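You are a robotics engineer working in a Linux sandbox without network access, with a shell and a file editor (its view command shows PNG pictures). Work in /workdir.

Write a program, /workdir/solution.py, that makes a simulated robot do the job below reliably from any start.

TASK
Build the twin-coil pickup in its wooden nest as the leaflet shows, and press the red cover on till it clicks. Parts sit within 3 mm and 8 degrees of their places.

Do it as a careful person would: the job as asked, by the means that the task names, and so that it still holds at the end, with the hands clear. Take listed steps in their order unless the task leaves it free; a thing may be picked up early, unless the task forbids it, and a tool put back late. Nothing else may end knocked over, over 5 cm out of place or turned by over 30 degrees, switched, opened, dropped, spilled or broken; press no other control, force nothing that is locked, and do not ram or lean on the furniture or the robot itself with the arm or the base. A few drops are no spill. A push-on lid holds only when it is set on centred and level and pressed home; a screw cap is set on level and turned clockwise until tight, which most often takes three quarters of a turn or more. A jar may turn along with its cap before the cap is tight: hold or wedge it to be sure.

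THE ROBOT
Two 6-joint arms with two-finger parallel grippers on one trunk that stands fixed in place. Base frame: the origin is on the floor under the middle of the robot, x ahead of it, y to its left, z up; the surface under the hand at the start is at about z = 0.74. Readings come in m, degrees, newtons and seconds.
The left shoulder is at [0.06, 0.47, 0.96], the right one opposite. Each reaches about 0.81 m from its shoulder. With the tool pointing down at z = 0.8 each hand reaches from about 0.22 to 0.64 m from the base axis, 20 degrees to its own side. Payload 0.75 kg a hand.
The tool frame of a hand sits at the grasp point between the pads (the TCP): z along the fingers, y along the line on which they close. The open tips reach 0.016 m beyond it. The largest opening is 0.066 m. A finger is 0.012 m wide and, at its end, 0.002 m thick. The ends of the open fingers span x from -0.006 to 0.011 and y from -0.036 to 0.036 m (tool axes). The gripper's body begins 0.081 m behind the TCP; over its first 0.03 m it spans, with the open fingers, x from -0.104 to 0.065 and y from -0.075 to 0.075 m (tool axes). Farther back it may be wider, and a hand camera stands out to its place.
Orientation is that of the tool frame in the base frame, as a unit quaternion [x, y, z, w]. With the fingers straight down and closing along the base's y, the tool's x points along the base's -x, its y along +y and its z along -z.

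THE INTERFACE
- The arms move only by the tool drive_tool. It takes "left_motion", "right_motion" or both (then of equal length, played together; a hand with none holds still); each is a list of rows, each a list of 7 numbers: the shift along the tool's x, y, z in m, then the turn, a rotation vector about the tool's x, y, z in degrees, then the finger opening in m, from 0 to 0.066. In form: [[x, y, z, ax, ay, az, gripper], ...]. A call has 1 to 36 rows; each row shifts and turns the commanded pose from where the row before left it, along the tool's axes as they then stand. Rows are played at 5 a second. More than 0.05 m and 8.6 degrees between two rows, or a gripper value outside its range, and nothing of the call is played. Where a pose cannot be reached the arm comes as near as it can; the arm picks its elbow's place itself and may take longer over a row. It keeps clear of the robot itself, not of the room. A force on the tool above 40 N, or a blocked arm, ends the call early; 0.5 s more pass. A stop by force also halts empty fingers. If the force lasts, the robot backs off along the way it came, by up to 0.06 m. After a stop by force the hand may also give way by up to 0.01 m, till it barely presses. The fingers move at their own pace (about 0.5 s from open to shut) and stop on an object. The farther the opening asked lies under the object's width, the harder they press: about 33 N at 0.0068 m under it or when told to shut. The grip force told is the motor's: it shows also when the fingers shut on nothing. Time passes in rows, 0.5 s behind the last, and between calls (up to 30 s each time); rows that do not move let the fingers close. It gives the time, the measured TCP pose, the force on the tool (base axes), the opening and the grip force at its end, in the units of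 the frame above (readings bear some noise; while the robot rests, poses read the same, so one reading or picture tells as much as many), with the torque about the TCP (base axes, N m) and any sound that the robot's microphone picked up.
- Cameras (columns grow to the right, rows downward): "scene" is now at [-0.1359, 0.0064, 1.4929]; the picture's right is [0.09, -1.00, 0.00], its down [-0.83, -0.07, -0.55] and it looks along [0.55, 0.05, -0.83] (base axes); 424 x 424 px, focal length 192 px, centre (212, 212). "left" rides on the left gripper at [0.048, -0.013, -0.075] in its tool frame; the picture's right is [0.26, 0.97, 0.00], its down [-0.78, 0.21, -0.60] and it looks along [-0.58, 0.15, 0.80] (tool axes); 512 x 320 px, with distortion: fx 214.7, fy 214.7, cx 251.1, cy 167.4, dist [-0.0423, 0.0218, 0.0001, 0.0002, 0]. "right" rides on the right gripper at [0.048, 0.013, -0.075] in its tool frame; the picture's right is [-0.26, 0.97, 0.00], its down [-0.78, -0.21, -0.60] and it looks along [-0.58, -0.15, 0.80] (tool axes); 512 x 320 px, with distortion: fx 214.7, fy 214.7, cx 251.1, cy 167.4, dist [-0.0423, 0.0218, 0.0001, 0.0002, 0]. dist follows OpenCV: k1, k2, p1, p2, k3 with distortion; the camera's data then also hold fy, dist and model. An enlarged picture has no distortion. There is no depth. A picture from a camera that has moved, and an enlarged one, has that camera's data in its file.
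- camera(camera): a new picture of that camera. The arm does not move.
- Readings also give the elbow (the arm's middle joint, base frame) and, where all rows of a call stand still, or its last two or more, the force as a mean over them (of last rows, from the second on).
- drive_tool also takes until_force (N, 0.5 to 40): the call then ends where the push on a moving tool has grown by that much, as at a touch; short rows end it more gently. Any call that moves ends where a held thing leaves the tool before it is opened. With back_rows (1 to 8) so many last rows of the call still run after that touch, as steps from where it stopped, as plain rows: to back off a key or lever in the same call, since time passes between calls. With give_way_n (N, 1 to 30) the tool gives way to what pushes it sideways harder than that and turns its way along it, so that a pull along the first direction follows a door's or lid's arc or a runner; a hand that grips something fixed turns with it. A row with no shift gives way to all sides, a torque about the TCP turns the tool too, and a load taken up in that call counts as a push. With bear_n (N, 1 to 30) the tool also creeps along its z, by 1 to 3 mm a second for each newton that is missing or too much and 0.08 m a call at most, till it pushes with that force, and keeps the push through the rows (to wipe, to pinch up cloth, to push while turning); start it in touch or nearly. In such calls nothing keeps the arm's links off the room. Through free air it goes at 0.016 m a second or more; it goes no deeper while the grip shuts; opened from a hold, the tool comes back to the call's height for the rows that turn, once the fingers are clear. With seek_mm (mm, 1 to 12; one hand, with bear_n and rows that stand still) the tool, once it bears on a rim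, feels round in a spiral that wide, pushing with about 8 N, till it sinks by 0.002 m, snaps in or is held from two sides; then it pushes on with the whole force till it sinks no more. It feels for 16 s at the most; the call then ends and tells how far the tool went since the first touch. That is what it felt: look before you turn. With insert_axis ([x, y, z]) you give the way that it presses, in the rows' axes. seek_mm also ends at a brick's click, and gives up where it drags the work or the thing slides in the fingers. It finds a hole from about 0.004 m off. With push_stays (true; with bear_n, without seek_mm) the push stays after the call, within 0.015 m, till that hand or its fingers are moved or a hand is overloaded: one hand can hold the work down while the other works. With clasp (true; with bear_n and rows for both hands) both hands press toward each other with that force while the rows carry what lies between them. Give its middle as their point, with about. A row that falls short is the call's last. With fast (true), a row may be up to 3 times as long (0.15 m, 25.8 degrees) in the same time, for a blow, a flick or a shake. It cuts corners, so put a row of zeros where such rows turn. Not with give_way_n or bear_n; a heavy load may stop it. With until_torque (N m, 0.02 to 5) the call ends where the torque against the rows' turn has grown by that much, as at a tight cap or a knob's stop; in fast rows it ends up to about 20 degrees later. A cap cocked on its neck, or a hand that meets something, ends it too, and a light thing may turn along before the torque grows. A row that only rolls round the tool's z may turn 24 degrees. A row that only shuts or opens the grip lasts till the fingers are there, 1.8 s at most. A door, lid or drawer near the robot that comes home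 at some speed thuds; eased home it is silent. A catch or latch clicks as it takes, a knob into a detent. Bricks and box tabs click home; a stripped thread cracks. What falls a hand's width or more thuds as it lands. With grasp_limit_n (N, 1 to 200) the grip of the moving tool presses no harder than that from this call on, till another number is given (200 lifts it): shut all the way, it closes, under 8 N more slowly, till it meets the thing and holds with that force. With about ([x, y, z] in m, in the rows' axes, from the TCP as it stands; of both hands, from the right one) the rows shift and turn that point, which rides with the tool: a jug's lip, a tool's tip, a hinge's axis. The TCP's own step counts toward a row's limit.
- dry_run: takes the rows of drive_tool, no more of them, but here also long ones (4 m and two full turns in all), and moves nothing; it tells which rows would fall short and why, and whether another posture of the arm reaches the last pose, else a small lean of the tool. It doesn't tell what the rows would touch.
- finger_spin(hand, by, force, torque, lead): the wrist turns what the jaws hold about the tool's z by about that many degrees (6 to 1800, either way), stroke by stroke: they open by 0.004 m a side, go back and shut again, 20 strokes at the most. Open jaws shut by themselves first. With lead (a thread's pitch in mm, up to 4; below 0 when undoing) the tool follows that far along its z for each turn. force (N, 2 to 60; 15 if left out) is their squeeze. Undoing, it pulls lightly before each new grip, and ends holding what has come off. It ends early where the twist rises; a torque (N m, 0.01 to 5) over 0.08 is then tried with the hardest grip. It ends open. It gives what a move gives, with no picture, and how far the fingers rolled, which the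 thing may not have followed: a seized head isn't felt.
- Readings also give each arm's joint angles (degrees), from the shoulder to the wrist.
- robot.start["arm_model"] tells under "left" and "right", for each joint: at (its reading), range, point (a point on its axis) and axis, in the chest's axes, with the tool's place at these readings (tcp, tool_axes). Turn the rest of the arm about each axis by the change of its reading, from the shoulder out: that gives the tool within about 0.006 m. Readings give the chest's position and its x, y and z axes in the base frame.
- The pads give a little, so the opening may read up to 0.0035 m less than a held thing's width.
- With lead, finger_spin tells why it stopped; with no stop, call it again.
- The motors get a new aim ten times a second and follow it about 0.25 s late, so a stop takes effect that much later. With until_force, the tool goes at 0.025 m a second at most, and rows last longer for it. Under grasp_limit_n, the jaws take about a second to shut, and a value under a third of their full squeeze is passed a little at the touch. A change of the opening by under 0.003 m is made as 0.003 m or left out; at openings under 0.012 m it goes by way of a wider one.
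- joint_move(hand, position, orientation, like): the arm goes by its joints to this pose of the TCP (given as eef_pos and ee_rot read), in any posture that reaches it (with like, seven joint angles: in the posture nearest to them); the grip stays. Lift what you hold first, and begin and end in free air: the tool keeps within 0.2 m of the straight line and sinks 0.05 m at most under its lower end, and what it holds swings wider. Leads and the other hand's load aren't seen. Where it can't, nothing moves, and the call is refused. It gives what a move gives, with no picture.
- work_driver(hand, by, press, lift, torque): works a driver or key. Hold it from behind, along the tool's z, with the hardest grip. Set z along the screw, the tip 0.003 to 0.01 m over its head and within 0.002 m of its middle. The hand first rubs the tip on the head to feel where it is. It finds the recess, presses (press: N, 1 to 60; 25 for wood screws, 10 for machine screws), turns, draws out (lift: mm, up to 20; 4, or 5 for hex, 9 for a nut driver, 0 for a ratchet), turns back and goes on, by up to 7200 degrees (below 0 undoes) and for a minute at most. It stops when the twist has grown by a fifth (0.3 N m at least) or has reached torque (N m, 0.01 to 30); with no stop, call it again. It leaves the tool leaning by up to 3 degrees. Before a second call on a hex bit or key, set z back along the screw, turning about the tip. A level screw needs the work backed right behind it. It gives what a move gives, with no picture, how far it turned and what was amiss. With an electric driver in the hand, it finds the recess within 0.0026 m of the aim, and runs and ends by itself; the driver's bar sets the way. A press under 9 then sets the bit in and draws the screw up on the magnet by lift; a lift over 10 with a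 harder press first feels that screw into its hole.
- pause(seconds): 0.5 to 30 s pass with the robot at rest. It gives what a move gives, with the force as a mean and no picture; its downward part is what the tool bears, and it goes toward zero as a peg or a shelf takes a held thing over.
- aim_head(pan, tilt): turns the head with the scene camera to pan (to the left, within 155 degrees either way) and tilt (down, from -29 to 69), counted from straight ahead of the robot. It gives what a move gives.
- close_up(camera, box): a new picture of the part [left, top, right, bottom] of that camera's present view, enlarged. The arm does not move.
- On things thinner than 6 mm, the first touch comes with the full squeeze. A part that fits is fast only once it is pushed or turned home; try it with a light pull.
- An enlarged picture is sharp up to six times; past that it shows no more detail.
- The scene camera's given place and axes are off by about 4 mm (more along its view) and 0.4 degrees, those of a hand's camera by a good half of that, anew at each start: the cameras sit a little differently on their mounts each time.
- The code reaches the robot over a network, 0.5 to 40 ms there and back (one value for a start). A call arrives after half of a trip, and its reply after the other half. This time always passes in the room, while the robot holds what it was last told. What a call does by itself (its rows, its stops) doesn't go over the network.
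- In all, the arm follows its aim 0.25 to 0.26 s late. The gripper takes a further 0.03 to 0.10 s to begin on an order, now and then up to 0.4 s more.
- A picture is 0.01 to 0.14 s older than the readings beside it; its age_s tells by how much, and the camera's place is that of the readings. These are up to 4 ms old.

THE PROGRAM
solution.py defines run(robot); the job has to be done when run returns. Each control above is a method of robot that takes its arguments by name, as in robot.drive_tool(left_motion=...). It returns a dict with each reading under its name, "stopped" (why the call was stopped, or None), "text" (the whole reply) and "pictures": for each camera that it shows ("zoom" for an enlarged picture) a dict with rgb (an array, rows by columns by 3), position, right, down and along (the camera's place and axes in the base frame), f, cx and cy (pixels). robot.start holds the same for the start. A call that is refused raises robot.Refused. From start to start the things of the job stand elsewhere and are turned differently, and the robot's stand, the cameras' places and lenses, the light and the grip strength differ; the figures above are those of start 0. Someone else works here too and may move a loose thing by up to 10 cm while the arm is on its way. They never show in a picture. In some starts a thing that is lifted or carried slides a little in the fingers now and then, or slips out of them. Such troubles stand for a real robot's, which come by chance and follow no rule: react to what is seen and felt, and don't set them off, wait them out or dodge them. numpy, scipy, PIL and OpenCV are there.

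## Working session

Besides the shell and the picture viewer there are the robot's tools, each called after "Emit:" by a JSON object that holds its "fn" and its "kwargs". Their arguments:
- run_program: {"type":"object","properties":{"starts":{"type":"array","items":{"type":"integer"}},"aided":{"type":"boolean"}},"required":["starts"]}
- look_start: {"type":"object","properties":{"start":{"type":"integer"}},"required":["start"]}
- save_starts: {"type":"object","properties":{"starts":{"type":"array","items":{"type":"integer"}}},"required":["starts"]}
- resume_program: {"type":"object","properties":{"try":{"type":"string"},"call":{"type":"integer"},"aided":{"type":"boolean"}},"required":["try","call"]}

Start 0 reads:
time: 0.0
left_eef_pos: [0.3302, 0.1281, 0.9897]
left_ee_rot: [0.0, 1.0, 0.005, -0.003]
left_force: [-0.2, -1.2, -0.4]
left_wrist_torque: [0.02, 0.03, 0.01]
left_width: 0.066
left_grip_force: 0.1
left_joint angles: [51.7, 16.3, 0.0, 81.8, 0.0, 82.7, 51.7]
left_elbow: [0.1471, 0.3588, 1.231]
right_eef_pos: [0.3415, -0.0927, 0.9865]
right_ee_rot: [0.0, 1.0, -0.005, -0.004]
right_force: [0.0, 0.4, -0.4]
right_wrist_torque: [0.04, 0.02, -0.03]
right_width: 0.066
right_grip_force: 0.0
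right_joint angles: [53.3, 23.5, 0.0, 71.3, 0.1, 86.0, 53.2]
right_elbow: [0.164, -0.3299, 1.211]
chest position: [0.0001, -0.0, 0.9599]
chest axes: [[1.0, 0.0, 0.0], [0.0, 1.0, 0.0], [0.0, 0.0, 1.0]]
head pan, tilt: [5.1, 56.3]
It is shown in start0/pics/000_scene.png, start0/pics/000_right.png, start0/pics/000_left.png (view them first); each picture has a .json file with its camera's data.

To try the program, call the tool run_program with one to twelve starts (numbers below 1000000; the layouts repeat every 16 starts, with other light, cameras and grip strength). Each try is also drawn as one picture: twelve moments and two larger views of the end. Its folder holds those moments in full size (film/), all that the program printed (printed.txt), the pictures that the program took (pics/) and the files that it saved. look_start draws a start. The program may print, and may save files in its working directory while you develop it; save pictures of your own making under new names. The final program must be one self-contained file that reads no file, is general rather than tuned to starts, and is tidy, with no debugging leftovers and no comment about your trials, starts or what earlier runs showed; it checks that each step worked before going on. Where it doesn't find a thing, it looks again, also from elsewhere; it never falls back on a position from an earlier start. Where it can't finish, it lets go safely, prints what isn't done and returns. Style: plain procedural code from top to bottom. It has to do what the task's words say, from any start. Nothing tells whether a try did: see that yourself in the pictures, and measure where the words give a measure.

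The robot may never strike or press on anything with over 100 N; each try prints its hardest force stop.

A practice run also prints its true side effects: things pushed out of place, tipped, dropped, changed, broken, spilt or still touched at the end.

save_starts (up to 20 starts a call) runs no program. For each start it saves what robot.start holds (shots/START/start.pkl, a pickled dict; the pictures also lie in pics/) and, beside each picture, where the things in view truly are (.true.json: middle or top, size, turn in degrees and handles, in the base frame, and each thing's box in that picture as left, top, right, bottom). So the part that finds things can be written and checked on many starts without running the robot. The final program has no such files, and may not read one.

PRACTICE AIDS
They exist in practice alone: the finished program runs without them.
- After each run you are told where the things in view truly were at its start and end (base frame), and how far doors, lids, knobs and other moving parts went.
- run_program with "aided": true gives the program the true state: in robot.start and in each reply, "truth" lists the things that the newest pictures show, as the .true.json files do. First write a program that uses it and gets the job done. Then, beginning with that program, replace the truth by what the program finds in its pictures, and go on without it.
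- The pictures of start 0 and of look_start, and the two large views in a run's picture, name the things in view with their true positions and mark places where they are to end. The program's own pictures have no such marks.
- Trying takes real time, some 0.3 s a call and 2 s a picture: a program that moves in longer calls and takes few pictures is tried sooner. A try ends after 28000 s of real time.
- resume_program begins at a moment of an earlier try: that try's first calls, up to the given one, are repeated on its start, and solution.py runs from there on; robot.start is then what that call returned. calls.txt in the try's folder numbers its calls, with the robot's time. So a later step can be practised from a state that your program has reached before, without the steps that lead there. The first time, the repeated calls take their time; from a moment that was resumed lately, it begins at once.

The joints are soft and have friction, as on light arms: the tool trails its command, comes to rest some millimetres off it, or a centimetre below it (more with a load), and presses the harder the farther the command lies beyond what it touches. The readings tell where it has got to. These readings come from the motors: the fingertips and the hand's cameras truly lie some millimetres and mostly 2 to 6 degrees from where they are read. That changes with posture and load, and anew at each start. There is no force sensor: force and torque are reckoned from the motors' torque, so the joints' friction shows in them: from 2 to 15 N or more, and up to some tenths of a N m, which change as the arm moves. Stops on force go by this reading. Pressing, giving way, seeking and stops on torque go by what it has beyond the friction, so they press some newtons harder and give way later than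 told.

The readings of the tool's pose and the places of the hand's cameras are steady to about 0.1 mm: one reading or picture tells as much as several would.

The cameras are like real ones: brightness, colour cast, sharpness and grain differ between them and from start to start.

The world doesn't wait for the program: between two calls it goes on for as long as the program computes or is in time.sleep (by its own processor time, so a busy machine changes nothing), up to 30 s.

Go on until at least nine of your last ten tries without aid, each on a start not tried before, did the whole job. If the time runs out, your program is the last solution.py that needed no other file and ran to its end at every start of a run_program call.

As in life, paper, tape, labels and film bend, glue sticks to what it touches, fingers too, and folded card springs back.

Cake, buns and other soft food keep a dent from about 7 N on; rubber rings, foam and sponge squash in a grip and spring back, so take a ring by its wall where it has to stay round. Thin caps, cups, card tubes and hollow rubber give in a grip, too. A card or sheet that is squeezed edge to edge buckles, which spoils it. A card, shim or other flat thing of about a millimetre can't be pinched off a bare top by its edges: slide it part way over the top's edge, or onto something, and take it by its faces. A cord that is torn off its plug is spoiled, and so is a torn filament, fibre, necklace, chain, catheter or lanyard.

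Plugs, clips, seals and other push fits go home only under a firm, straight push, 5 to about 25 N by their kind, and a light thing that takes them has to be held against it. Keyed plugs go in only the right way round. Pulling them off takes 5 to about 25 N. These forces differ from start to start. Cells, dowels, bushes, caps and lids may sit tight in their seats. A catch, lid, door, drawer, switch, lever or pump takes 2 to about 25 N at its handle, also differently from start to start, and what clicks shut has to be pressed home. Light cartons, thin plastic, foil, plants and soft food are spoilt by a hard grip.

```bash
cd /workdir; ls -laR . | head -50; cat start0/pics/*.json; nproc; python3 -c "import cv2, scipy, numpy; print(cv2.__version__, scipy.__version__, numpy.__version__)"
```

```text
.:
total 16
drwxr-xr-x  4 agent agent 4096 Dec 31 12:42 .
drwxr-xr-x 22 root  root  4096 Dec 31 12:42 ..
drwxr-xr-x  2 agent agent 4096 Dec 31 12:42 pics
drwxr-xr-x  3 agent agent 4096 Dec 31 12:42 start0

./pics:
total 8
drwxr-xr-x 2 agent agent 4096 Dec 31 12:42 .
drwxr-xr-x 4 agent agent 4096 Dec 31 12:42 ..

./start0:
total 12
drwxr-xr-x 3 agent agent 4096 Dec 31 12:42 .
drwxr-xr-x 4 agent agent 4096 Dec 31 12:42 ..
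drwxr-xr-x 2 agent agent 4096 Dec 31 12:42 pics

./start0/pics:
total 796
drwxr-xr-x 2 agent agent   4096 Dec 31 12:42 .
drwxr-xr-x 3 agent agent   4096 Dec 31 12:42 ..
-rw-r--r-- 1 agent agent    273 Jan  1  1970 000_left.json
-rw-r--r-- 1 agent agent 241069 Jan  1  1970 000_left.png
-rw-r--r-- 1 agent agent    276 Jan  1  1970 000_right.json
-rw-r--r-- 1 agent agent 250308 Jan  1  1970 000_right.png
-rw-r--r-- 1 agent agent    197 Jan  1  1970 000_scene.json
-rw-r--r-- 1 agent agent 297596 Jan  1  1970 000_scene.png
{"position": [0.2826, 0.1142, 1.065], "right": [-0.2571, 0.9663, 0.0115], "down": [0.78, 0.2005, 0.5928], "along": [0.5705, 0.1613, -0.8053], "f": 214.7, "cx": 251.1, "cy": 167.4, "fy": 214.7, "dist": [-0.0423, 0.0218, 0.0001, 0.0002, 0], "model": "radial", "age_s": 0.032}{"position": [0.2937, -0.0795, 1.0609], "right": [0.255, 0.9668, -0.0126], "down": [0.7813, -0.1985, 0.5917], "along": [0.5696, -0.1607, -0.806], "f": 214.7, "cx": 251.1, "cy": 167.4, "fy": 214.7, "dist": [-0.0423, 0.0218, 0.0001, 0.0002, 0], "model": "radial", "age_s": 0.04}{"position": [-0.1359, 0.0064, 1.4929], "right": [0.0892, -0.996, 0.0], "down": [-0.8287, -0.0742, -0.5547], "along": [0.5525, 0.0495, -0.832], "f": 191.7, "cx": 212.0, "cy": 212.0, "age_s": 0.049}2
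4.12.0 1.16.1 2.3.5
```

View /workdir/start0/pics/000_scene.png

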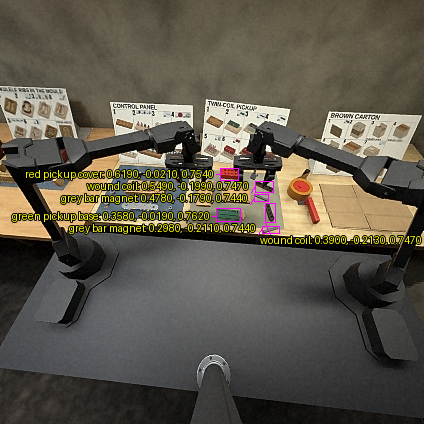

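View /workdir/start0/pics/000_right.png

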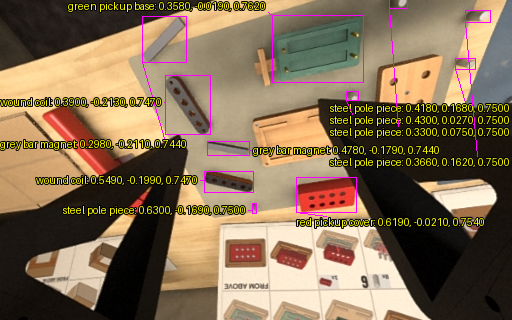

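View /workdir/start0/pics/000_left.png

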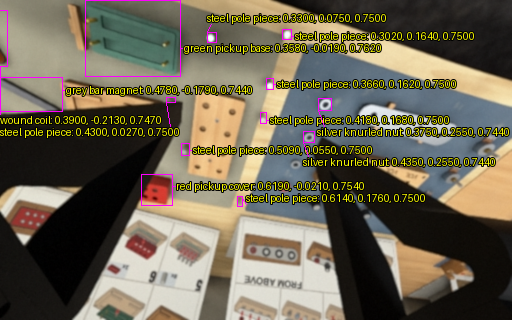

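Emit:
{"fn": "save_starts", "kwargs": {"starts": [0,1,2,3,4,5,6,7,8,9,10,11,12,13,14,15]}}

```text
shots/0: start.pkl, pics/000_scene.true.json, pics/000_right.true.json, pics/000_left.true.json
shots/1: start.pkl, pics/000_scene.true.json, pics/000_right.true.json, pics/000_left.true.json
shots/2: start.pkl, pics/000_scene.true.json, pics/000_right.true.json, pics/000_left.true.json
shots/3: start.pkl, pics/000_scene.true.json, pics/000_right.true.json, pics/000_left.true.json
shots/4: start.pkl, pics/000_scene.true.json, pics/000_right.true.json, pics/000_left.true.json
shots/5: start.pkl, pics/000_scene.true.json, pics/000_right.true.json, pics/000_left.true.json
shots/6: start.pkl, pics/000_scene.true.json, pics/000_right.true.json, pics/000_left.true.json
shots/7: start.pkl, pics/000_scene.true.json, pics/000_right.true.json, pics/000_left.true.json
shots/8: start.pkl, pics/000_scene.true.json, pics/000_right.true.json, pics/000_left.true.json
shots/9: start.pkl, pics/000_scene.true.json, pics/000_right.true.json, pics/000_left.true.json
shots/10: start.pkl, pics/000_scene.true.json, pics/000_right.true.json, pics/000_left.true.json
shots/11: start.pkl, pics/000_scene.true.json, pics/000_right.true.json, pics/000_left.true.json
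shots/12: start.pkl, pics/000_scene.true.json, pics/000_right.true.json, pics/000_left.true.json
shots/13: start.pkl, pics/000_scene.true.json, pics/000_right.true.json, pics/000_left.true.json
shots/14: start.pkl, pics/000_scene.true.json, pics/000_right.true.json, pics/000_left.true.json
shots/15: start.pkl, pics/000_scene.true.json, pics/000_right.true.json, pics/000_left.true.json
```

Emit:
{"fn": "look_start", "kwargs": {"start": 1}}

```text
time: 0.0
left_eef_pos: [0.3382, 0.1047, 0.9762]
left_ee_rot: [0.001, 1.0, 0.006, -0.004]
left_force: [0.3, -0.2, -0.5]
left_wrist_torque: [0.01, -0.02, -0.04]
left_width: 0.066
left_grip_force: 0.1
left_joint angles: [52.7, 21.4, 0.0, 76.6, 0.0, 82.8, 52.6]
left_elbow: [0.1599, 0.339, 1.2181]
right_eef_pos: [0.3135, -0.1651, 1.0715]
right_ee_rot: [-0.001, 1.0, -0.004, -0.003]
right_force: [-0.4, 0.4, 0.6]
right_wrist_torque: [-0.01, 0.01, -0.01]
right_width: 0.066
right_grip_force: 0.1
right_joint angles: [50.3, 7.8, 0.0, 78.0, 0.0, 94.9, 50.2]
right_elbow: [0.1239, -0.3931, 1.249]
chest position: [-0.0002, -0.0, 0.9598]
chest axes: [[1.0, 0.0, 0.0], [0.0, 1.0, 0.0], [0.0, 0.0, 1.0]]
head pan, tilt: [3.0, 42.6]
pictures: runs/002_start1/pics/000_scene.png, runs/002_start1/pics/000_right.png, runs/002_start1/pics/000_left.png
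```

```bash
cd /workdir; ls shots/0 shots/0/pics; for c in scene right left; do echo; echo $c; python3 -c "
import json
d=json.load(open('shots/0/pics/000_$c.true.json'))
if isinstance(d,dict):
  for k,v in d.items():
    if isinstance(v,list):
      print(k)
      for t in v: print('  ',t)
    else: print(k,v)
else:
  for t in d: print(t)
"; done; python3 -c "
import pickle
d=pickle.load(open('shots/0/start.pkl','rb'))
for k,v in d.items():
  if k=='pictures':
    for c,p in v.items(): print(c,{a:(b if a!='rgb' else b.shape) for a,b in p.items()})
  else: print(k,':',v)
"
```

```text
shots/0:
pics
start.pkl

shots/0/pics:
000_left.json
000_left.png
000_left.true.json
000_right.json
000_right.png
000_right.true.json
000_scene.json
000_scene.png
000_scene.true.json

scene
time_s 0.0
things
   {'name': 'green pickup base', 'centre': [0.358, -0.019, 0.762], 'size': [0.108, 0.056, 0.024], 'yaw': -92.0, 'tilt': 0, 'foot_top_z': [0.75, 0.774], 'box': [216, 208, 240, 221]}
   {'name': 'grey bar magnet', 'centre': [0.298, -0.211, 0.744], 'size': [0.072, 0.012, 0.008], 'yaw': -68.0, 'tilt': 0, 'foot_top_z': [0.74, 0.748], 'box': [262, 226, 279, 233]}
   {'name': 'wound coil', 'centre': [0.549, -0.199, 0.747], 'size': [0.096, 0.022, 0.014], 'yaw': -120.0, 'tilt': 0, 'foot_top_z': [0.74, 0.754], 'box': [255, 181, 273, 192]}
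   {'name': 'grey bar magnet', 'centre': [0.478, -0.179, 0.744], 'size': [0.072, 0.012, 0.008], 'yaw': 65.0, 'tilt': 0, 'foot_top_z': [0.74, 0.748], 'box': [254, 194, 268, 201]}
   {'name': 'wound coil', 'centre': [0.39, -0.213, 0.747], 'size': [0.096, 0.022, 0.014], 'yaw': -168.0, 'tilt': 0, 'foot_top_z': [0.74, 0.754], 'box': [265, 203, 275, 222]}
   {'name': 'steel pole piece', 'centre': [0.509, 0.055, 0.75], 'size': [0.01, 0.01, 0.021], 'yaw': -70.0, 'tilt': 0, 'foot_top_z': [0.74, 0.761]}
   {'name': 'steel pole piece', 'centre': [0.614, 0.176, 0.75], 'size': [0.01, 0.01, 0.021], 'yaw': 100.0, 'tilt': 0, 'foot_top_z': [0.74, 0.761]}
   {'name': 'steel pole piece', 'centre': [0.63, -0.169, 0.75], 'size': [0.01, 0.01, 0.021], 'yaw': -125.0, 'tilt': 0, 'foot_top_z': [0.74, 0.761]}
   {'name': 'steel pole piece', 'centre': [0.418, 0.168, 0.75], 'size': [0.01, 0.01, 0.021], 'yaw': 98.0, 'tilt': 0, 'foot_top_z': [0.74, 0.761]}
   {'name': 'steel pole piece', 'centre': [0.43, 0.027, 0.75], 'size': [0.01, 0.01, 0.021], 'yaw': -172.0, 'tilt': 0, 'foot_top_z': [0.74, 0.761]}
   {'name': 'steel pole piece', 'centre': [0.33, 0.075, 0.75], 'size': [0.01, 0.01, 0.021], 'yaw': -76.0, 'tilt': 0, 'foot_top_z': [0.74, 0.761]}
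   {'name': 'steel pole piece', 'centre': [0.366, 0.162, 0.75], 'size': [0.01, 0.01, 0.021], 'yaw': -156.0, 'tilt': 0, 'foot_top_z': [0.74, 0.761]}
   {'name': 'steel pole piece', 'centre': [0.302, 0.164, 0.75], 'size': [0.01, 0.01, 0.021], 'yaw': -58.0, 'tilt': 0, 'foot_top_z': [0.74, 0.761]}
   {'name': 'red pickup cover', 'centre': [0.619, -0.021, 0.754], 'size': [0.104, 0.052, 0.028], 'yaw': 89.0, 'tilt': 0, 'foot_top_z': [0.74, 0.768], 'box': [220, 168, 238, 180]}
   {'name': 'silver knurled nut', 'centre': [0.375, 0.255, 0.744], 'size': [0.018, 0.017, 0.008], 'yaw': -90.0, 'tilt': 0, 'foot_top_z': [0.74, 0.748]}
   {'name': 'silver knurled nut', 'centre': [0.435, 0.255, 0.744], 'size': [0.018, 0.017, 0.008], 'yaw': -90.0, 'tilt': 0, 'foot_top_z': [0.74, 0.748]}

right
time_s 0.0
things
   {'name': 'green pickup base', 'centre': [0.358, -0.019, 0.762], 'size': [0.108, 0.056, 0.024], 'yaw': -92.0, 'tilt': 0, 'foot_top_z': [0.75, 0.774], 'box': [272, 15, 363, 82]}
   {'name': 'grey bar magnet', 'centre': [0.298, -0.211, 0.744], 'size': [0.072, 0.012, 0.008], 'yaw': -68.0, 'tilt': 0, 'foot_top_z': [0.74, 0.748], 'box': [142, 16, 186, 62]}
   {'name': 'wound coil', 'centre': [0.549, -0.199, 0.747], 'size': [0.096, 0.022, 0.014], 'yaw': -120.0, 'tilt': 0, 'foot_top_z': [0.74, 0.754], 'box': [204, 171, 253, 192]}
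   {'name': 'grey bar magnet', 'centre': [0.478, -0.179, 0.744], 'size': [0.072, 0.012, 0.008], 'yaw': 65.0, 'tilt': 0, 'foot_top_z': [0.74, 0.748], 'box': [207, 141, 249, 155]}
   {'name': 'wound coil', 'centre': [0.39, -0.213, 0.747], 'size': [0.096, 0.022, 0.014], 'yaw': -168.0, 'tilt': 0, 'foot_top_z': [0.74, 0.754], 'box': [165, 75, 210, 134]}
   {'name': 'steel pole piece', 'centre': [0.509, 0.055, 0.75], 'size': [0.01, 0.01, 0.021], 'yaw': -70.0, 'tilt': 0, 'foot_top_z': [0.74, 0.761]}
   {'name': 'steel pole piece', 'centre': [0.614, 0.176, 0.75], 'size': [0.01, 0.01, 0.021], 'yaw': 100.0, 'tilt': 0, 'foot_top_z': [0.74, 0.761]}
   {'name': 'steel pole piece', 'centre': [0.63, -0.169, 0.75], 'size': [0.01, 0.01, 0.021], 'yaw': -125.0, 'tilt': 0, 'foot_top_z': [0.74, 0.761], 'box': [252, 203, 256, 213]}
   {'name': 'steel pole piece', 'centre': [0.418, 0.168, 0.75], 'size': [0.01, 0.01, 0.021], 'yaw': 98.0, 'tilt': 0, 'foot_top_z': [0.74, 0.761], 'box': [455, 58, 475, 69]}
   {'name': 'steel pole piece', 'centre': [0.43, 0.027, 0.75], 'size': [0.01, 0.01, 0.021], 'yaw': -172.0, 'tilt': 0, 'foot_top_z': [0.74, 0.761], 'box': [346, 91, 358, 100]}
   {'name': 'steel pole piece', 'centre': [0.33, 0.075, 0.75], 'size': [0.01, 0.01, 0.021], 'yaw': -76.0, 'tilt': 0, 'foot_top_z': [0.74, 0.761], 'box': [389, -1, 407, 8]}
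   {'name': 'steel pole piece', 'centre': [0.366, 0.162, 0.75], 'size': [0.01, 0.01, 0.021], 'yaw': -156.0, 'tilt': 0, 'foot_top_z': [0.74, 0.761], 'box': [465, 10, 490, 22]}
   {'name': 'steel pole piece', 'centre': [0.302, 0.164, 0.75], 'size': [0.01, 0.01, 0.021], 'yaw': -58.0, 'tilt': 0, 'foot_top_z': [0.74, 0.761]}
   {'name': 'red pickup cover', 'centre': [0.619, -0.021, 0.754], 'size': [0.104, 0.052, 0.028], 'yaw': 89.0, 'tilt': 0, 'foot_top_z': [0.74, 0.768], 'box': [296, 177, 356, 212]}
   {'name': 'silver knurled nut', 'centre': [0.375, 0.255, 0.744], 'size': [0.018, 0.017, 0.008], 'yaw': -90.0, 'tilt': 0, 'foot_top_z': [0.74, 0.748]}
   {'name': 'silver knurled nut', 'centre': [0.435, 0.255, 0.744], 'size': [0.018, 0.017, 0.008], 'yaw': -90.0, 'tilt': 0, 'foot_top_z': [0.74, 0.748]}

left
time_s 0.0
things
   {'name': 'green pickup base', 'centre': [0.358, -0.019, 0.762], 'size': [0.108, 0.056, 0.024], 'yaw': -92.0, 'tilt': 0, 'foot_top_z': [0.75, 0.774], 'box': [85, 0, 180, 76]}
   {'name': 'grey bar magnet', 'centre': [0.298, -0.211, 0.744], 'size': [0.072, 0.012, 0.008], 'yaw': -68.0, 'tilt': 0, 'foot_top_z': [0.74, 0.748]}
   {'name': 'wound coil', 'centre': [0.549, -0.199, 0.747], 'size': [0.096, 0.022, 0.014], 'yaw': -120.0, 'tilt': 0, 'foot_top_z': [0.74, 0.754]}
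   {'name': 'grey bar magnet', 'centre': [0.478, -0.179, 0.744], 'size': [0.072, 0.012, 0.008], 'yaw': 65.0, 'tilt': 0, 'foot_top_z': [0.74, 0.748], 'box': [-2, 77, 62, 111]}
   {'name': 'wound coil', 'centre': [0.39, -0.213, 0.747], 'size': [0.096, 0.022, 0.014], 'yaw': -168.0, 'tilt': 0, 'foot_top_z': [0.74, 0.754], 'box': [-26, 10, 7, 66]}
   {'name': 'steel pole piece', 'centre': [0.509, 0.055, 0.75], 'size': [0.01, 0.01, 0.021], 'yaw': -70.0, 'tilt': 0, 'foot_top_z': [0.74, 0.761], 'box': [181, 143, 189, 155]}
   {'name': 'steel pole piece', 'centre': [0.614, 0.176, 0.75], 'size': [0.01, 0.01, 0.021], 'yaw': 100.0, 'tilt': 0, 'foot_top_z': [0.74, 0.761], 'box': [237, 196, 242, 206]}
   {'name': 'steel pole piece', 'centre': [0.63, -0.169, 0.75], 'size': [0.01, 0.01, 0.021], 'yaw': -125.0, 'tilt': 0, 'foot_top_z': [0.74, 0.761]}
   {'name': 'steel pole piece', 'centre': [0.418, 0.168, 0.75], 'size': [0.01, 0.01, 0.021], 'yaw': 98.0, 'tilt': 0, 'foot_top_z': [0.74, 0.761], 'box': [260, 112, 266, 123]}
   {'name': 'steel pole piece', 'centre': [0.43, 0.027, 0.75], 'size': [0.01, 0.01, 0.021], 'yaw': -172.0, 'tilt': 0, 'foot_top_z': [0.74, 0.761], 'box': [166, 97, 175, 102]}
   {'name': 'steel pole piece', 'centre': [0.33, 0.075, 0.75], 'size': [0.01, 0.01, 0.021], 'yaw': -76.0, 'tilt': 0, 'foot_top_z': [0.74, 0.761], 'box': [207, 32, 216, 42]}
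   {'name': 'steel pole piece', 'centre': [0.366, 0.162, 0.75], 'size': [0.01, 0.01, 0.021], 'yaw': -156.0, 'tilt': 0, 'foot_top_z': [0.74, 0.761], 'box': [266, 78, 273, 89]}
   {'name': 'steel pole piece', 'centre': [0.302, 0.164, 0.75], 'size': [0.01, 0.01, 0.021], 'yaw': -58.0, 'tilt': 0, 'foot_top_z': [0.74, 0.761], 'box': [282, 29, 291, 39]}
   {'name': 'red pickup cover', 'centre': [0.619, -0.021, 0.754], 'size': [0.104, 0.052, 0.028], 'yaw': 89.0, 'tilt': 0, 'foot_top_z': [0.74, 0.768], 'box': [141, 174, 172, 205]}
   {'name': 'silver knurled nut', 'centre': [0.375, 0.255, 0.744], 'size': [0.018, 0.017, 0.008], 'yaw': -90.0, 'tilt': 0, 'foot_top_z': [0.74, 0.748], 'box': [318, 98, 331, 110]}
   {'name': 'silver knurled nut', 'centre': [0.435, 0.255, 0.744], 'size': [0.018, 0.017, 0.008], 'yaw': -90.0, 'tilt': 0, 'foot_top_z': [0.74, 0.748], 'box': [303, 131, 314, 142]}
stopped : None
text : time: 0.0
left_eef_pos: [0.3302, 0.1281, 0.9897]
left_ee_rot: [0.0, 1.0, 0.005, -0.003]
left_force: [-0.2, -1.2, -0.4]
left_wrist_torque: [0.02, 0.03, 0.01]
left_width: 0.066
left_grip_force: 0.1
left_joint angles: [51.7, 16.3, 0.0, 81.8, 0.0, 82.7, 51.7]
left_elbow: [0.1471, 0.3588, 1.231]
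right_eef_pos: [0.3415, -0.0927, 0.9865]
right_ee_rot: [0.0, 1.0, -0.005, -0.004]
right_force: [0.0, 0.4, -0.4]
right_wrist_torque: [0.04, 0.02, -0.03]
right_width: 0.066
right_grip_force: 0.0
right_joint angles: [53.3, 23.5, 0.0, 71.3, 0.1, 86.0, 53.2]
right_elbow: [0.164, -0.3299, 1.211]
chest position: [0.0001, -0.0, 0.9599]
chest axes: [[1.0, 0.0, 0.0], [0.0, 1.0, 0.0], [0.0, 0.0, 1.0]]
head pan, tilt: [5.1, 56.3]
time : 0.0
left_eef_pos : [0.3302, 0.1281, 0.9897]
left_ee_rot : [0.0, 1.0, 0.005, -0.003]
left_force : [-0.2, -1.2, -0.4]
left_wrist_torque : [0.02, 0.03, 0.01]
left_width : 0.066
left_grip_force : 0.1
left_joint angles : [51.7, 16.3, 0.0, 81.8, 0.0, 82.7, 51.7]
left_elbow : [0.1471, 0.3588, 1.231]
right_eef_pos : [0.3415, -0.0927, 0.9865]
right_ee_rot : [0.0, 1.0, -0.005, -0.004]
right_force : [0.0, 0.4, -0.4]
right_wrist_torque : [0.04, 0.02, -0.03]
right_width : 0.066
right_grip_force : 0.0
right_joint angles : [53.3, 23.5, 0.0, 71.3, 0.1, 86.0, 53.2]
right_elbow : [0.164, -0.3299, 1.211]
chest position : [0.0001, -0.0, 0.9599]
chest axes : [[1.0, 0.0, 0.0], [0.0, 1.0, 0.0], [0.0, 0.0, 1.0]]
head pan, tilt : [5.1, 56.3]
scene {'position': array([-0.1359,  0.0064,  1.4929]), 'right': array([ 0.0892, -0.996 ,  0.    ]), 'down': array([-0.8287, -0.0742, -0.5547]), 'along': array([ 0.5525,  0.0495, -0.832 ]), 'f': 191.7, 'cx': 212.0, 'cy': 212.0, 'age_s': 0.049, 'rgb': (424, 424, 3)}
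right {'position': array([ 0.2937, -0.0795,  1.0609]), 'right': array([ 0.255 ,  0.9668, -0.0126]), 'down': array([ 0.7813, -0.1985,  0.5917]), 'along': array([ 0.5696, -0.1607, -0.806 ]), 'f': 214.7, 'cx': 251.1, 'cy': 167.4, 'fy': 214.7, 'dist': array([-0.0423,  0.0218,  0.0001,  0.0002,  0.    ]), 'model': 'radial', 'age_s': 0.04, 'rgb': (320, 512, 3)}
left {'position': array([0.2826, 0.1142, 1.065 ]), 'right': array([-0.2571,  0.9663,  0.0115]), 'down': array([0.78  , 0.2005, 0.5928]), 'along': array([ 0.5705,  0.1613, -0.8053]), 'f': 214.7, 'cx': 251.1, 'cy': 167.4, 'fy': 214.7, 'dist': array([-0.0423,  0.0218,  0.0001,  0.0002,  0.    ]), 'model': 'radial', 'age_s': 0.032, 'rgb': (320, 512, 3)}
arm_model : {'left': {'at': [51.71, 16.26, 0.0, 81.79, -0.05, 82.67, 51.67], 'range': [[-175.0, 175.0], [-104.0, 70.0], [0.0, 0.0], [2.0, 178.0], [-175.0, 175.0], [-105.0, 126.0], [-175.0, 175.0]], 'point': [[0.06, 0.47, -0.048], [0.06, 0.47, 0.0], [0.06, 0.47, 0.0], [0.1475, 0.3592, 0.2713], [0.2702, 0.2037, 0.2433], [0.3315, 0.126, 0.2293], [0.3308, 0.1271, 0.1246]], 'axis': [[0.0, 0.0, -1.0], [0.7849, 0.6196, 0.0], [0.0, 0.0, 0.0], [0.7849, 0.6196, 0.0], [-0.6135, 0.7772, 0.14], [0.785, 0.6195, 0.0008], [0.0071, -0.0104, 0.9999]], 'slides': [False, False, False, False, False, False, False], 'tcp': [0.3302, 0.1281, 0.0296], 'tool_axes': [[-1.0, 0.0, 0.0063], [0.0, 0.9999, 0.0104], [-0.0063, 0.0104, -0.9999]]}, 'right': {'at': [53.26, 23.52, 0.0, 71.28, 0.06, 85.96, 53.21], 'range': [[-175.0, 175.0], [-104.0, 70.0], [0.0, 0.0], [2.0, 178.0], [-175.0, 175.0], [-105.0, 126.0], [-175.0, 175.0]], 'point': [[0.06, -0.47, -0.0481], [0.06, -0.47, 0.0], [0.06, -0.47, 0.0], [0.1643, -0.3303, 0.2513], [0.2835, -0.1706, 0.2346], [0.3431, -0.0908, 0.2262], [0.3422, -0.0918, 0.1215]], 'axis':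 [[0.0, 0.0, 1.0], [-0.8013, 0.5982, 0.0], [0.0, 0.0, 0.0], [-0.8013, 0.5982, 0.0], [0.5961, 0.7985, -0.0837], [-0.8013, 0.5983, 0.001], [-0.0087, -0.0101, -0.9999]], 'slides': [False, False, False, False, False, False, False], 'tcp': [0.3415, -0.0928, 0.0265], 'tool_axes': [[-1.0, 0.0001, 0.0079], [0.0, 0.9999, -0.0101], [-0.0079, -0.0101, -0.9999]]}}
```

View /workdir/runs/002_start1/pics/000_scene.png

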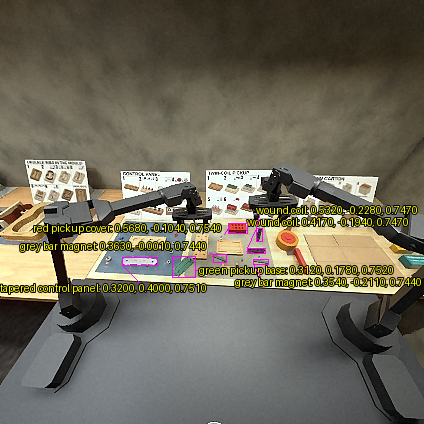

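```bash
cd /workdir; python3 -c "
import json
for s in range(16):
  seen={}
  for c in ['scene','left','right']:
    d=json.load(open(f'shots/{s}/pics/000_{c}.true.json'))
    for t in d['things']:
      seen[(t['name'],tuple(t['centre']))]=t
  print('--',s)
  for k in sorted(seen):
    t=seen[k]
    print('  ',t['name'],t['centre'],t['size'],t['yaw'],t['tilt'],{a:b for a,b in t.items() if a not in ('name','centre','size','yaw','tilt','box','foot_top_z')} or '')
"
cat > solution.py <<'E'
import numpy as np
def run(robot):
    rows=[[0,0.025,-0.005,0,0,0,0.066]]*8
    r=robot.drive_tool(left_motion=rows,right_motion=[[0,-0.025,-0.005,0,0,0,0.066]]*8)
    print(r['text'])
    r=robot.aim_head(pan=0,tilt=45)
    print(r['text'])
    p=robot.camera(camera='scene')['pictures']['scene']
    def px(P):
        d=np.array(P)-p['position']
        return p['cx']+p['f']*d@p['right']/(d@p['along']),p['cy']+p['f']*d@p['down']/(d@p['along'])
    for P,h in [((0.8,0.0,0.85),60),((0.8,0.02,0.85),35),((0.8,-0.2,0.85),35),((0.46,0,0.74),60),((0.46,0.1,0.74),35),((0.46,-0.1,0.74),35)]:
        u,v=px(P)
        r=robot.close_up(camera='scene',box=[int(u-h),int(v-h),int(u+h),int(v+h)])
        print(r['text'], r['pictures']['zoom']['rgb'].shape)
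E
```

```text
-- 0
   green pickup base [0.358, -0.019, 0.762] [0.108, 0.056, 0.024] -92.0 0 
   grey bar magnet [0.298, -0.211, 0.744] [0.072, 0.012, 0.008] -68.0 0 
   grey bar magnet [0.478, -0.179, 0.744] [0.072, 0.012, 0.008] 65.0 0 
   red pickup cover [0.619, -0.021, 0.754] [0.104, 0.052, 0.028] 89.0 0 
   silver knurled nut [0.375, 0.255, 0.744] [0.018, 0.017, 0.008] -90.0 0 
   silver knurled nut [0.435, 0.255, 0.744] [0.018, 0.017, 0.008] -90.0 0 
   steel pole piece [0.302, 0.164, 0.75] [0.01, 0.01, 0.021] -58.0 0 
   steel pole piece [0.33, 0.075, 0.75] [0.01, 0.01, 0.021] -76.0 0 
   steel pole piece [0.366, 0.162, 0.75] [0.01, 0.01, 0.021] -156.0 0 
   steel pole piece [0.418, 0.168, 0.75] [0.01, 0.01, 0.021] 98.0 0 
   steel pole piece [0.43, 0.027, 0.75] [0.01, 0.01, 0.021] -172.0 0 
   steel pole piece [0.509, 0.055, 0.75] [0.01, 0.01, 0.021] -70.0 0 
   steel pole piece [0.614, 0.176, 0.75] [0.01, 0.01, 0.021] 100.0 0 
   steel pole piece [0.63, -0.169, 0.75] [0.01, 0.01, 0.021] -125.0 0 
   wound coil [0.39, -0.213, 0.747] [0.096, 0.022, 0.014] -168.0 0 
   wound coil [0.549, -0.199, 0.747] [0.096, 0.022, 0.014] -120.0 0 
-- 1
   green pickup base [0.312, 0.178, 0.752] [0.108, 0.056, 0.024] 143.0 0 
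   grey bar magnet [0.354, -0.211, 0.744] [0.072, 0.012, 0.008] -97.0 0 
   grey bar magnet [0.363, -0.001, 0.744] [0.072, 0.012, 0.008] 68.0 0 
   red jack nut [0.505, 0.255, 0.744] [0.022, 0.021, 0.008] -90.0 0 
   red pickup cover [0.568, -0.104, 0.754] [0.104, 0.052, 0.028] 92.0 0 
   silver knurled nut [0.325, 0.255, 0.744] [0.018, 0.017, 0.008] -90.0 0 
   silver knurled nut [0.385, 0.255, 0.744] [0.018, 0.017, 0.008] -90.0 0 
   silver knurled nut [0.445, 0.255, 0.744] [0.018, 0.017, 0.008] -90.0 0 
   steel pole piece [0.354, -0.117, 0.75] [0.01, 0.01, 0.021] -140.0 0 
   steel pole piece [0.373, -0.205, 0.745] [0.01, 0.01, 0.021] 80.0 90 
   steel pole piece [0.562, 0.192, 0.75] [0.01, 0.01, 0.021] -31.0 0 
   steel pole piece [0.586, 0.025, 0.75] [0.01, 0.01, 0.021] 106.0 0 
   steel pole piece [0.616, 0.059, 0.75] [0.01, 0.01, 0.021] 62.0 0 
   tapered control panel [0.32, 0.4, 0.751] [0.177, 0.041, 0.002] -90.0 0 
   wound coil [0.417, -0.194, 0.747] [0.096, 0.022, 0.014] -90.0 0 
   wound coil [0.532, -0.228, 0.747] [0.096, 0.022, 0.014] 162.0 0 
-- 2
   green pickup base [0.341, 0.024, 0.757] [0.108, 0.056, 0.024] -94.0 6 
   grey bar magnet [0.629, -0.087, 0.744] [0.072, 0.012, 0.008] 55.0 0 
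   grey bar magnet [0.638, -0.214, 0.744] [0.072, 0.012, 0.008] 67.0 0 
   red pickup cover [0.615, 0.043, 0.754] [0.104, 0.052, 0.028] -68.0 0 
   silver knurled nut [0.375, 0.255, 0.744] [0.018, 0.017, 0.008] -90.0 0 
   silver knurled nut [0.435, 0.255, 0.744] [0.018, 0.017, 0.008] -90.0 0 
   silver knurled nut [0.495, 0.255, 0.744] [0.018, 0.017, 0.008] -90.0 0 
   steel pole piece [0.394, -0.003, 0.75] [0.01, 0.01, 0.021] 174.0 0 
   steel pole piece [0.412, 0.054, 0.75] [0.01, 0.01, 0.021] 154.0 0 
   steel pole piece [0.433, 0.171, 0.75] [0.01, 0.01, 0.021] -38.0 0 
   steel pole piece [0.536, 0.179, 0.75] [0.01, 0.01, 0.021] -156.0 0 
   steel pole piece [0.576, 0.209, 0.75] [0.01, 0.01, 0.021] 84.0 0 
   steel pole piece [0.624, 0.125, 0.75] [0.01, 0.01, 0.021] 26.0 0 
   steel pole piece [0.633, -0.038, 0.75] [0.01, 0.01, 0.021] 166.0 0 
   wound coil [0.388, -0.155, 0.747] [0.096, 0.022, 0.014] 150.0 0 
   wound coil [0.549, -0.181, 0.747] [0.096, 0.022, 0.014] 152.0 0 
-- 3
   green pickup base [0.34, 0.219, 0.752] [0.108, 0.056, 0.024] 48.0 0 
   grey bar magnet [0.413, 0.125, 0.744] [0.072, 0.012, 0.008] -129.0 0 
   grey bar magnet [0.48, -0.082, 0.744] [0.072, 0.012, 0.008] 159.0 0 
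   red pickup cover [0.615, 0.078, 0.754] [0.104, 0.052, 0.028] 122.0 0 
   silver knurled nut [0.375, 0.355, 0.744] [0.018, 0.017, 0.008] -90.0 0 
   silver knurled nut [0.435, 0.355, 0.744] [0.018, 0.017, 0.008] -90.0 0 
   steel pole piece [0.308, -0.019, 0.75] [0.01, 0.01, 0.021] 18.0 0 
   steel pole piece [0.327, 0.02, 0.75] [0.01, 0.01, 0.021] 55.0 0 
   steel pole piece [0.334, 0.123, 0.75] [0.01, 0.01, 0.021] -49.0 0 
   steel pole piece [0.397, 0.0, 0.75] [0.01, 0.01, 0.021] -157.0 0 
   steel pole piece [0.406, 0.037, 0.75] [0.01, 0.01, 0.021] 112.0 0 
   steel pole piece [0.424, -0.147, 0.75] [0.01, 0.01, 0.021] -45.0 0 
   steel pole piece [0.46, 0.296, 0.75] [0.01, 0.01, 0.021] -36.0 0 
   steel pole piece [0.6, 0.289, 0.75] [0.01, 0.01, 0.021] -60.0 0 
   wound coil [0.35, -0.103, 0.747] [0.096, 0.022, 0.014] -132.0 0 
   wound coil [0.596, -0.107, 0.747] [0.096, 0.022, 0.014] 64.0 0 
-- 4
   green pickup base [0.323, -0.119, 0.759] [0.108, 0.056, 0.024] 45.0 7 
   grey bar magnet [0.278, -0.22, 0.744] [0.072, 0.012, 0.008] -120.0 0 
   grey bar magnet [0.595, -0.233, 0.744] [0.072, 0.012, 0.008] 47.0 0 
   red pickup cover [0.574, -0.011, 0.754] [0.104, 0.052, 0.028] -112.0 0 
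   silver knurled nut [0.325, 0.255, 0.744] [0.018, 0.017, 0.008] -90.0 0 
   silver knurled nut [0.385, 0.255, 0.744] [0.018, 0.017, 0.008] -90.0 0 
   silver knurled nut [0.445, 0.255, 0.744] [0.018, 0.017, 0.008] -90.0 0 
   steel pole piece [0.343, 0.1, 0.75] [0.01, 0.01, 0.021] 112.0 0 
   steel pole piece [0.358, 0.144, 0.75] [0.01, 0.01, 0.021] -160.0 0 
   steel pole piece [0.52, -0.124, 0.75] [0.01, 0.01, 0.021] -28.0 0 
   steel pole piece [0.555, -0.118, 0.75] [0.01, 0.01, 0.021] -84.0 0 
   steel pole piece [0.558, 0.159, 0.75] [0.01, 0.01, 0.021] 118.0 0 
   steel pole piece [0.588, -0.151, 0.75] [0.01, 0.01, 0.021] -1.0 0 
   steel pole piece [0.6, 0.1, 0.75] [0.01, 0.01, 0.021] -149.0 0 
   wound coil [0.37, -0.245, 0.747] [0.096, 0.022, 0.014] -5.0 0 
   wound coil [0.516, -0.22, 0.747] [0.096, 0.022, 0.014] -91.0 0 
-- 5
   green pickup base [0.317, -0.173, 0.752] [0.108, 0.056, 0.024] -47.0 0 
   grey bar magnet [0.287, 0.138, 0.744] [0.072, 0.012, 0.008] 104.0 0 
   grey bar magnet [0.356, -0.118, 0.744] [0.072, 0.012, 0.008] -153.0 0 
   red jack nut [0.505, 0.305, 0.744] [0.022, 0.021, 0.008] -90.0 0 
   red pickup cover [0.545, 0.032, 0.754] [0.104, 0.052, 0.028] 81.0 0 
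   red tape gun [0.439, -0.328, 0.769] [0.307, 0.125, 0.058] 5.0 0 {'handles': [[0.347, -0.353, 0.769]]}
   silver knurled nut [0.325, 0.305, 0.744] [0.018, 0.017, 0.008] -90.0 0 
   silver knurled nut [0.385, 0.305, 0.744] [0.018, 0.017, 0.008] -90.0 0 
   silver knurled nut [0.445, 0.305, 0.744] [0.018, 0.017, 0.008] -90.0 0 
   steel pole piece [0.3, 0.263, 0.75] [0.01, 0.01, 0.021] 171.0 0 
   steel pole piece [0.328, 0.123, 0.75] [0.01, 0.01, 0.021] 130.0 0 
   steel pole piece [0.386, 0.242, 0.75] [0.01, 0.01, 0.021] -23.0 0 
   steel pole piece [0.502, 0.193, 0.75] [0.01, 0.01, 0.021] -155.0 0 
   steel pole piece [0.614, 0.17, 0.75] [0.01, 0.01, 0.021] -103.0 0 
   wound coil [0.455, -0.159, 0.747] [0.096, 0.022, 0.014] -142.0 0 
   wound coil [0.568, -0.12, 0.747] [0.096, 0.022, 0.014] 111.0 0 
-- 6
   green pickup base [0.408, -0.189, 0.757] [0.108, 0.056, 0.024] 52.0 6 
   grey bar magnet [0.496, -0.027, 0.744] [0.072, 0.012, 0.008] 8.0 0 
   grey bar magnet [0.68, -0.247, 0.744] [0.072, 0.012, 0.008] 146.0 0 
   red pickup cover [0.675, -0.099, 0.754] [0.104, 0.052, 0.028] -88.0 0 
   silver knurled nut [0.425, 0.205, 0.744] [0.018, 0.017, 0.008] -90.0 0 
   silver knurled nut [0.485, 0.205, 0.744] [0.018, 0.017, 0.008] -90.0 0 
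   steel pole piece [0.36, -0.042, 0.75] [0.01, 0.01, 0.021] -67.0 0 
   steel pole piece [0.37, 0.083, 0.75] [0.01, 0.01, 0.021] -18.0 0 
   steel pole piece [0.385, 0.115, 0.75] [0.01, 0.01, 0.021] -18.0 0 
   steel pole piece [0.405, 0.031, 0.75] [0.01, 0.01, 0.021] -51.0 0 
   steel pole piece [0.414, -0.008, 0.75] [0.01, 0.01, 0.021] -113.0 0 
   steel pole piece [0.419, -0.037, 0.75] [0.01, 0.01, 0.021] 90.0 0 
   steel pole piece [0.513, -0.02, 0.758] [0.01, 0.01, 0.021] 16.0 0 
   steel pole piece [0.65, 0.101, 0.75] [0.01, 0.01, 0.021] 79.0 0 
   wound coil [0.47, -0.295, 0.747] [0.096, 0.022, 0.014] 179.0 0 
   wound coil [0.596, -0.242, 0.747] [0.096, 0.022, 0.014] -81.0 0 
-- 7
   green pickup base [0.391, 0.226, 0.758] [0.108, 0.056, 0.024] -129.0 6 
   grey bar magnet [0.424, -0.215, 0.744] [0.072, 0.012, 0.008] -27.0 0 
   grey bar magnet [0.459, 0.035, 0.744] [0.072, 0.012, 0.008] -159.0 0 
   red pickup cover [0.598, -0.061, 0.754] [0.104, 0.052, 0.028] 99.0 0 
   red tape gun [0.489, -0.378, 0.769] [0.307, 0.125, 0.058] 5.0 0 {'handles': [[0.397, -0.403, 0.769]]}
   silver knurled nut [0.375, 0.255, 0.744] [0.018, 0.017, 0.008] -90.0 0 
   silver knurled nut [0.495, 0.255, 0.744] [0.018, 0.017, 0.008] -90.0 0 
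   steel pole piece [0.318, 0.095, 0.75] [0.01, 0.01, 0.021] 171.0 0 
   steel pole piece [0.36, -0.151, 0.75] [0.01, 0.01, 0.021] -34.0 0 
   steel pole piece [0.378, 0.125, 0.745] [0.01, 0.01, 0.021] -87.0 90 
   steel pole piece [0.417, -0.165, 0.75] [0.01, 0.01, 0.021] 139.0 0 
   steel pole piece [0.537, -0.08, 0.75] [0.01, 0.01, 0.021] -101.0 0 
   steel pole piece [0.59, 0.045, 0.75] [0.01, 0.01, 0.021] 123.0 0 
   steel pole piece [0.634, 0.103, 0.75] [0.01, 0.01, 0.021] -2.0 0 
   wound coil [0.348, 0.023, 0.747] [0.096, 0.022, 0.014] 13.0 0 
   wound coil [0.539, -0.192, 0.747] [0.096, 0.022, 0.014] -21.0 0 
-- 8
   green pickup base [0.328, -0.153, 0.752] [0.108, 0.056, 0.024] -53.0 0 
   grey bar magnet [0.257, 0.064, 0.744] [0.072, 0.012, 0.008] 104.0 0 
   grey bar magnet [0.357, -0.013, 0.744] [0.072, 0.012, 0.008] -115.0 0 
   red pickup cover [0.538, -0.017, 0.754] [0.104, 0.052, 0.028] -92.0 0 
   silver knurled nut [0.325, 0.305, 0.744] [0.018, 0.017, 0.008] -90.0 0 
   silver knurled nut [0.385, 0.305, 0.744] [0.018, 0.017, 0.008] -90.0 0 
   silver knurled nut [0.445, 0.305, 0.744] [0.018, 0.017, 0.008] -90.0 0 
   steel pole piece [0.324, 0.167, 0.75] [0.01, 0.01, 0.021] 152.0 0 
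   steel pole piece [0.333, 0.056, 0.75] [0.01, 0.01, 0.021] 129.0 0 
   steel pole piece [0.335, 0.085, 0.75] [0.01, 0.01, 0.021] 33.0 0 
   steel pole piece [0.354, 0.24, 0.75] [0.01, 0.01, 0.021] 99.0 0 
   steel pole piece [0.475, 0.252, 0.75] [0.01, 0.01, 0.021] -17.0 0 
   steel pole piece [0.486, -0.05, 0.75] [0.01, 0.01, 0.021] 146.0 0 
   steel pole piece [0.506, 0.253, 0.75] [0.01, 0.01, 0.021] 77.0 0 
   wound coil [0.533, -0.144, 0.747] [0.096, 0.022, 0.014] -77.0 0 
   wound coil [0.588, 0.115, 0.747] [0.096, 0.022, 0.014] 88.0 0 
-- 9
   green pickup base [0.291, 0.175, 0.752] [0.108, 0.056, 0.024] -72.0 0 
   grey bar magnet [0.294, -0.132, 0.744] [0.072, 0.012, 0.008] -14.0 0 
   grey bar magnet [0.351, 0.022, 0.744] [0.072, 0.012, 0.008] 89.0 0 
   red pickup cover [0.577, 0.147, 0.754] [0.104, 0.052, 0.028] -120.0 0 
   silver knurled nut [0.325, 0.355, 0.744] [0.018, 0.017, 0.008] -90.0 0 
   silver knurled nut [0.385, 0.355, 0.744] [0.018, 0.017, 0.008] -90.0 0 
   steel pole piece [0.294, -0.109, 0.745] [0.01, 0.01, 0.021] 166.0 90 
   steel pole piece [0.307, -0.068, 0.75] [0.01, 0.01, 0.021] 29.0 0 
   steel pole piece [0.33, 0.024, 0.75] [0.01, 0.01, 0.021] -101.0 0 
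   steel pole piece [0.374, 0.306, 0.75] [0.01, 0.01, 0.021] 99.0 0 
   steel pole piece [0.465, 0.278, 0.75] [0.01, 0.01, 0.021] -56.0 0 
   steel pole piece [0.523, -0.019, 0.75] [0.01, 0.01, 0.021] -70.0 0 
   steel pole piece [0.545, 0.326, 0.75] [0.01, 0.01, 0.021] -73.0 0 
   steel pole piece [0.55, 0.053, 0.75] [0.01, 0.01, 0.021] 17.0 0 
   wound coil [0.428, -0.057, 0.747] [0.096, 0.022, 0.014] -5.0 0 
   wound coil [0.566, -0.131, 0.747] [0.096, 0.022, 0.014] -51.0 0 
-- 10
   green pickup base [0.342, 0.074, 0.761] [0.108, 0.056, 0.024] -78.0 14 
   grey bar magnet [0.328, -0.04, 0.744] [0.072, 0.012, 0.008] 119.0 0 
   grey bar magnet [0.465, -0.066, 0.744] [0.072, 0.012, 0.008] 94.0 0 
   red pickup cover [0.565, 0.315, 0.754] [0.104, 0.052, 0.028] -102.0 0 
   red tape gun [0.439, -0.228, 0.769] [0.307, 0.125, 0.058] 5.0 0 {'handles': [[0.347, -0.253, 0.769]]}
   silver knurled nut [0.325, 0.405, 0.744] [0.018, 0.017, 0.008] -90.0 0 
   silver knurled nut [0.385, 0.405, 0.744] [0.018, 0.017, 0.008] -90.0 0 
   steel pole piece [0.341, 0.185, 0.75] [0.01, 0.01, 0.021] -5.0 0 
   steel pole piece [0.396, -0.018, 0.75] [0.01, 0.01, 0.021] -149.0 0 
   steel pole piece [0.469, -0.009, 0.75] [0.01, 0.01, 0.021] -98.0 0 
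   steel pole piece [0.505, 0.126, 0.75] [0.01, 0.01, 0.021] 167.0 0 
   steel pole piece [0.51, 0.164, 0.75] [0.01, 0.01, 0.021] -173.0 0 
   steel pole piece [0.575, 0.136, 0.75] [0.01, 0.01, 0.021] -66.0 0 
   steel pole piece [0.589, -0.025, 0.75] [0.01, 0.01, 0.021] 174.0 0 
   wound coil [0.517, -0.086, 0.747] [0.096, 0.022, 0.014] -75.0 0 
   wound coil [0.547, 0.061, 0.747] [0.096, 0.022, 0.014] 171.0 0 
-- 11
   green pickup base [0.601, 0.114, 0.752] [0.108, 0.056, 0.024] -100.0 0 
   grey bar magnet [0.379, 0.025, 0.744] [0.072, 0.012, 0.008] 38.0 0 
   grey bar magnet [0.56, -0.254, 0.744] [0.072, 0.012, 0.008] 155.0 0 
   red pickup cover [0.582, -0.016, 0.754] [0.104, 0.052, 0.028] -93.0 0 
   silver knurled nut [0.375, 0.255, 0.744] [0.018, 0.017, 0.008] -90.0 0 
   silver knurled nut [0.435, 0.255, 0.744] [0.018, 0.017, 0.008] -90.0 0 
   steel pole piece [0.306, 0.105, 0.75] [0.01, 0.01, 0.021] -70.0 0 
   steel pole piece [0.319, -0.027, 0.75] [0.01, 0.01, 0.021] 17.0 0 
   steel pole piece [0.333, -0.123, 0.75] [0.01, 0.01, 0.021] 164.0 0 
   steel pole piece [0.35, 0.084, 0.75] [0.01, 0.01, 0.021] 6.0 0 
   steel pole piece [0.378, -0.141, 0.75] [0.01, 0.01, 0.021] 67.0 0 
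   steel pole piece [0.394, -0.052, 0.75] [0.01, 0.01, 0.021] -163.0 0 
   steel pole piece [0.429, -0.156, 0.75] [0.01, 0.01, 0.021] 78.0 0 
   steel pole piece [0.632, -0.212, 0.75] [0.01, 0.01, 0.021] -2.0 0 
   wound coil [0.369, -0.235, 0.747] [0.096, 0.022, 0.014] -65.0 0 
   wound coil [0.532, -0.159, 0.747] [0.096, 0.022, 0.014] 24.0 0 
-- 12
   green pickup base [0.312, -0.021, 0.757] [0.108, 0.056, 0.024] 81.0 6 
   grey bar magnet [0.414, -0.044, 0.744] [0.072, 0.012, 0.008] 115.0 0 
   grey bar magnet [0.442, -0.175, 0.744] [0.072, 0.012, 0.008] 179.0 0 
   red jack nut [0.555, 0.305, 0.744] [0.022, 0.021, 0.008] -90.0 0 
   red pickup cover [0.588, -0.025, 0.754] [0.104, 0.052, 0.028] 6.0 0 
   silver knurled nut [0.435, 0.305, 0.744] [0.018, 0.017, 0.008] -90.0 0 
   silver knurled nut [0.495, 0.305, 0.744] [0.018, 0.017, 0.008] -90.0 0 
   steel pole piece [0.302, -0.143, 0.75] [0.01, 0.01, 0.021] 76.0 0 
   steel pole piece [0.328, 0.07, 0.75] [0.01, 0.01, 0.021] -149.0 0 
   steel pole piece [0.358, 0.193, 0.75] [0.01, 0.01, 0.021] 19.0 0 
   steel pole piece [0.363, 0.07, 0.75] [0.01, 0.01, 0.021] -24.0 0 
   steel pole piece [0.383, -0.182, 0.75] [0.01, 0.01, 0.021] 162.0 0 
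   steel pole piece [0.423, 0.013, 0.75] [0.01, 0.01, 0.021] -25.0 0 
   steel pole piece [0.632, 0.248, 0.75] [0.01, 0.01, 0.021] 158.0 0 
   wound coil [0.483, -0.112, 0.747] [0.096, 0.022, 0.014] -2.0 0 
   wound coil [0.587, -0.147, 0.747] [0.096, 0.022, 0.014] 106.0 0 
-- 13
   green pickup base [0.313, -0.005, 0.762] [0.108, 0.056, 0.024] -90.0 0 
   grey bar magnet [0.282, -0.202, 0.744] [0.072, 0.012, 0.008] -138.0 0 
   grey bar magnet [0.292, -0.092, 0.744] [0.072, 0.012, 0.008] -178.0 0 
   red pickup cover [0.532, 0.023, 0.754] [0.104, 0.052, 0.028] 142.0 0 
   red tape gun [0.439, -0.328, 0.769] [0.307, 0.125, 0.058] 5.0 0 {'handles': [[0.347, -0.353, 0.769]]}
   silver knurled nut [0.325, 0.305, 0.744] [0.018, 0.017, 0.008] -90.0 0 
   silver knurled nut [0.385, 0.305, 0.744] [0.018, 0.017, 0.008] -90.0 0 
   steel pole piece [0.326, -0.177, 0.745] [0.01, 0.01, 0.021] -48.0 90 
   steel pole piece [0.349, -0.088, 0.75] [0.01, 0.01, 0.021] -45.0 0 
   steel pole piece [0.376, -0.009, 0.75] [0.01, 0.01, 0.021] 50.0 0 
   steel pole piece [0.381, 0.078, 0.75] [0.01, 0.01, 0.021] -87.0 0 
   steel pole piece [0.439, 0.244, 0.75] [0.01, 0.01, 0.021] 153.0 0 
   steel pole piece [0.489, 0.223, 0.75] [0.01, 0.01, 0.021] -94.0 0 
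   steel pole piece [0.557, 0.149, 0.75] [0.01, 0.01, 0.021] -50.0 0 
   wound coil [0.423, -0.163, 0.747] [0.096, 0.022, 0.014] 127.0 0 
   wound coil [0.533, -0.183, 0.747] [0.096, 0.022, 0.014] 106.0 0 
-- 14Traceback (most recent call last):
  File "<string>", line 12, in <module>
    print('  ',t['name'],t['centre'],t['size'],t['yaw'],t['tilt'],{a:b for a,b in t.items() if a not in ('name','centre','size','yaw','tilt','box','foot_top_z')} or '')
                                     ~^^^^^^^^
KeyError: 'size'
```

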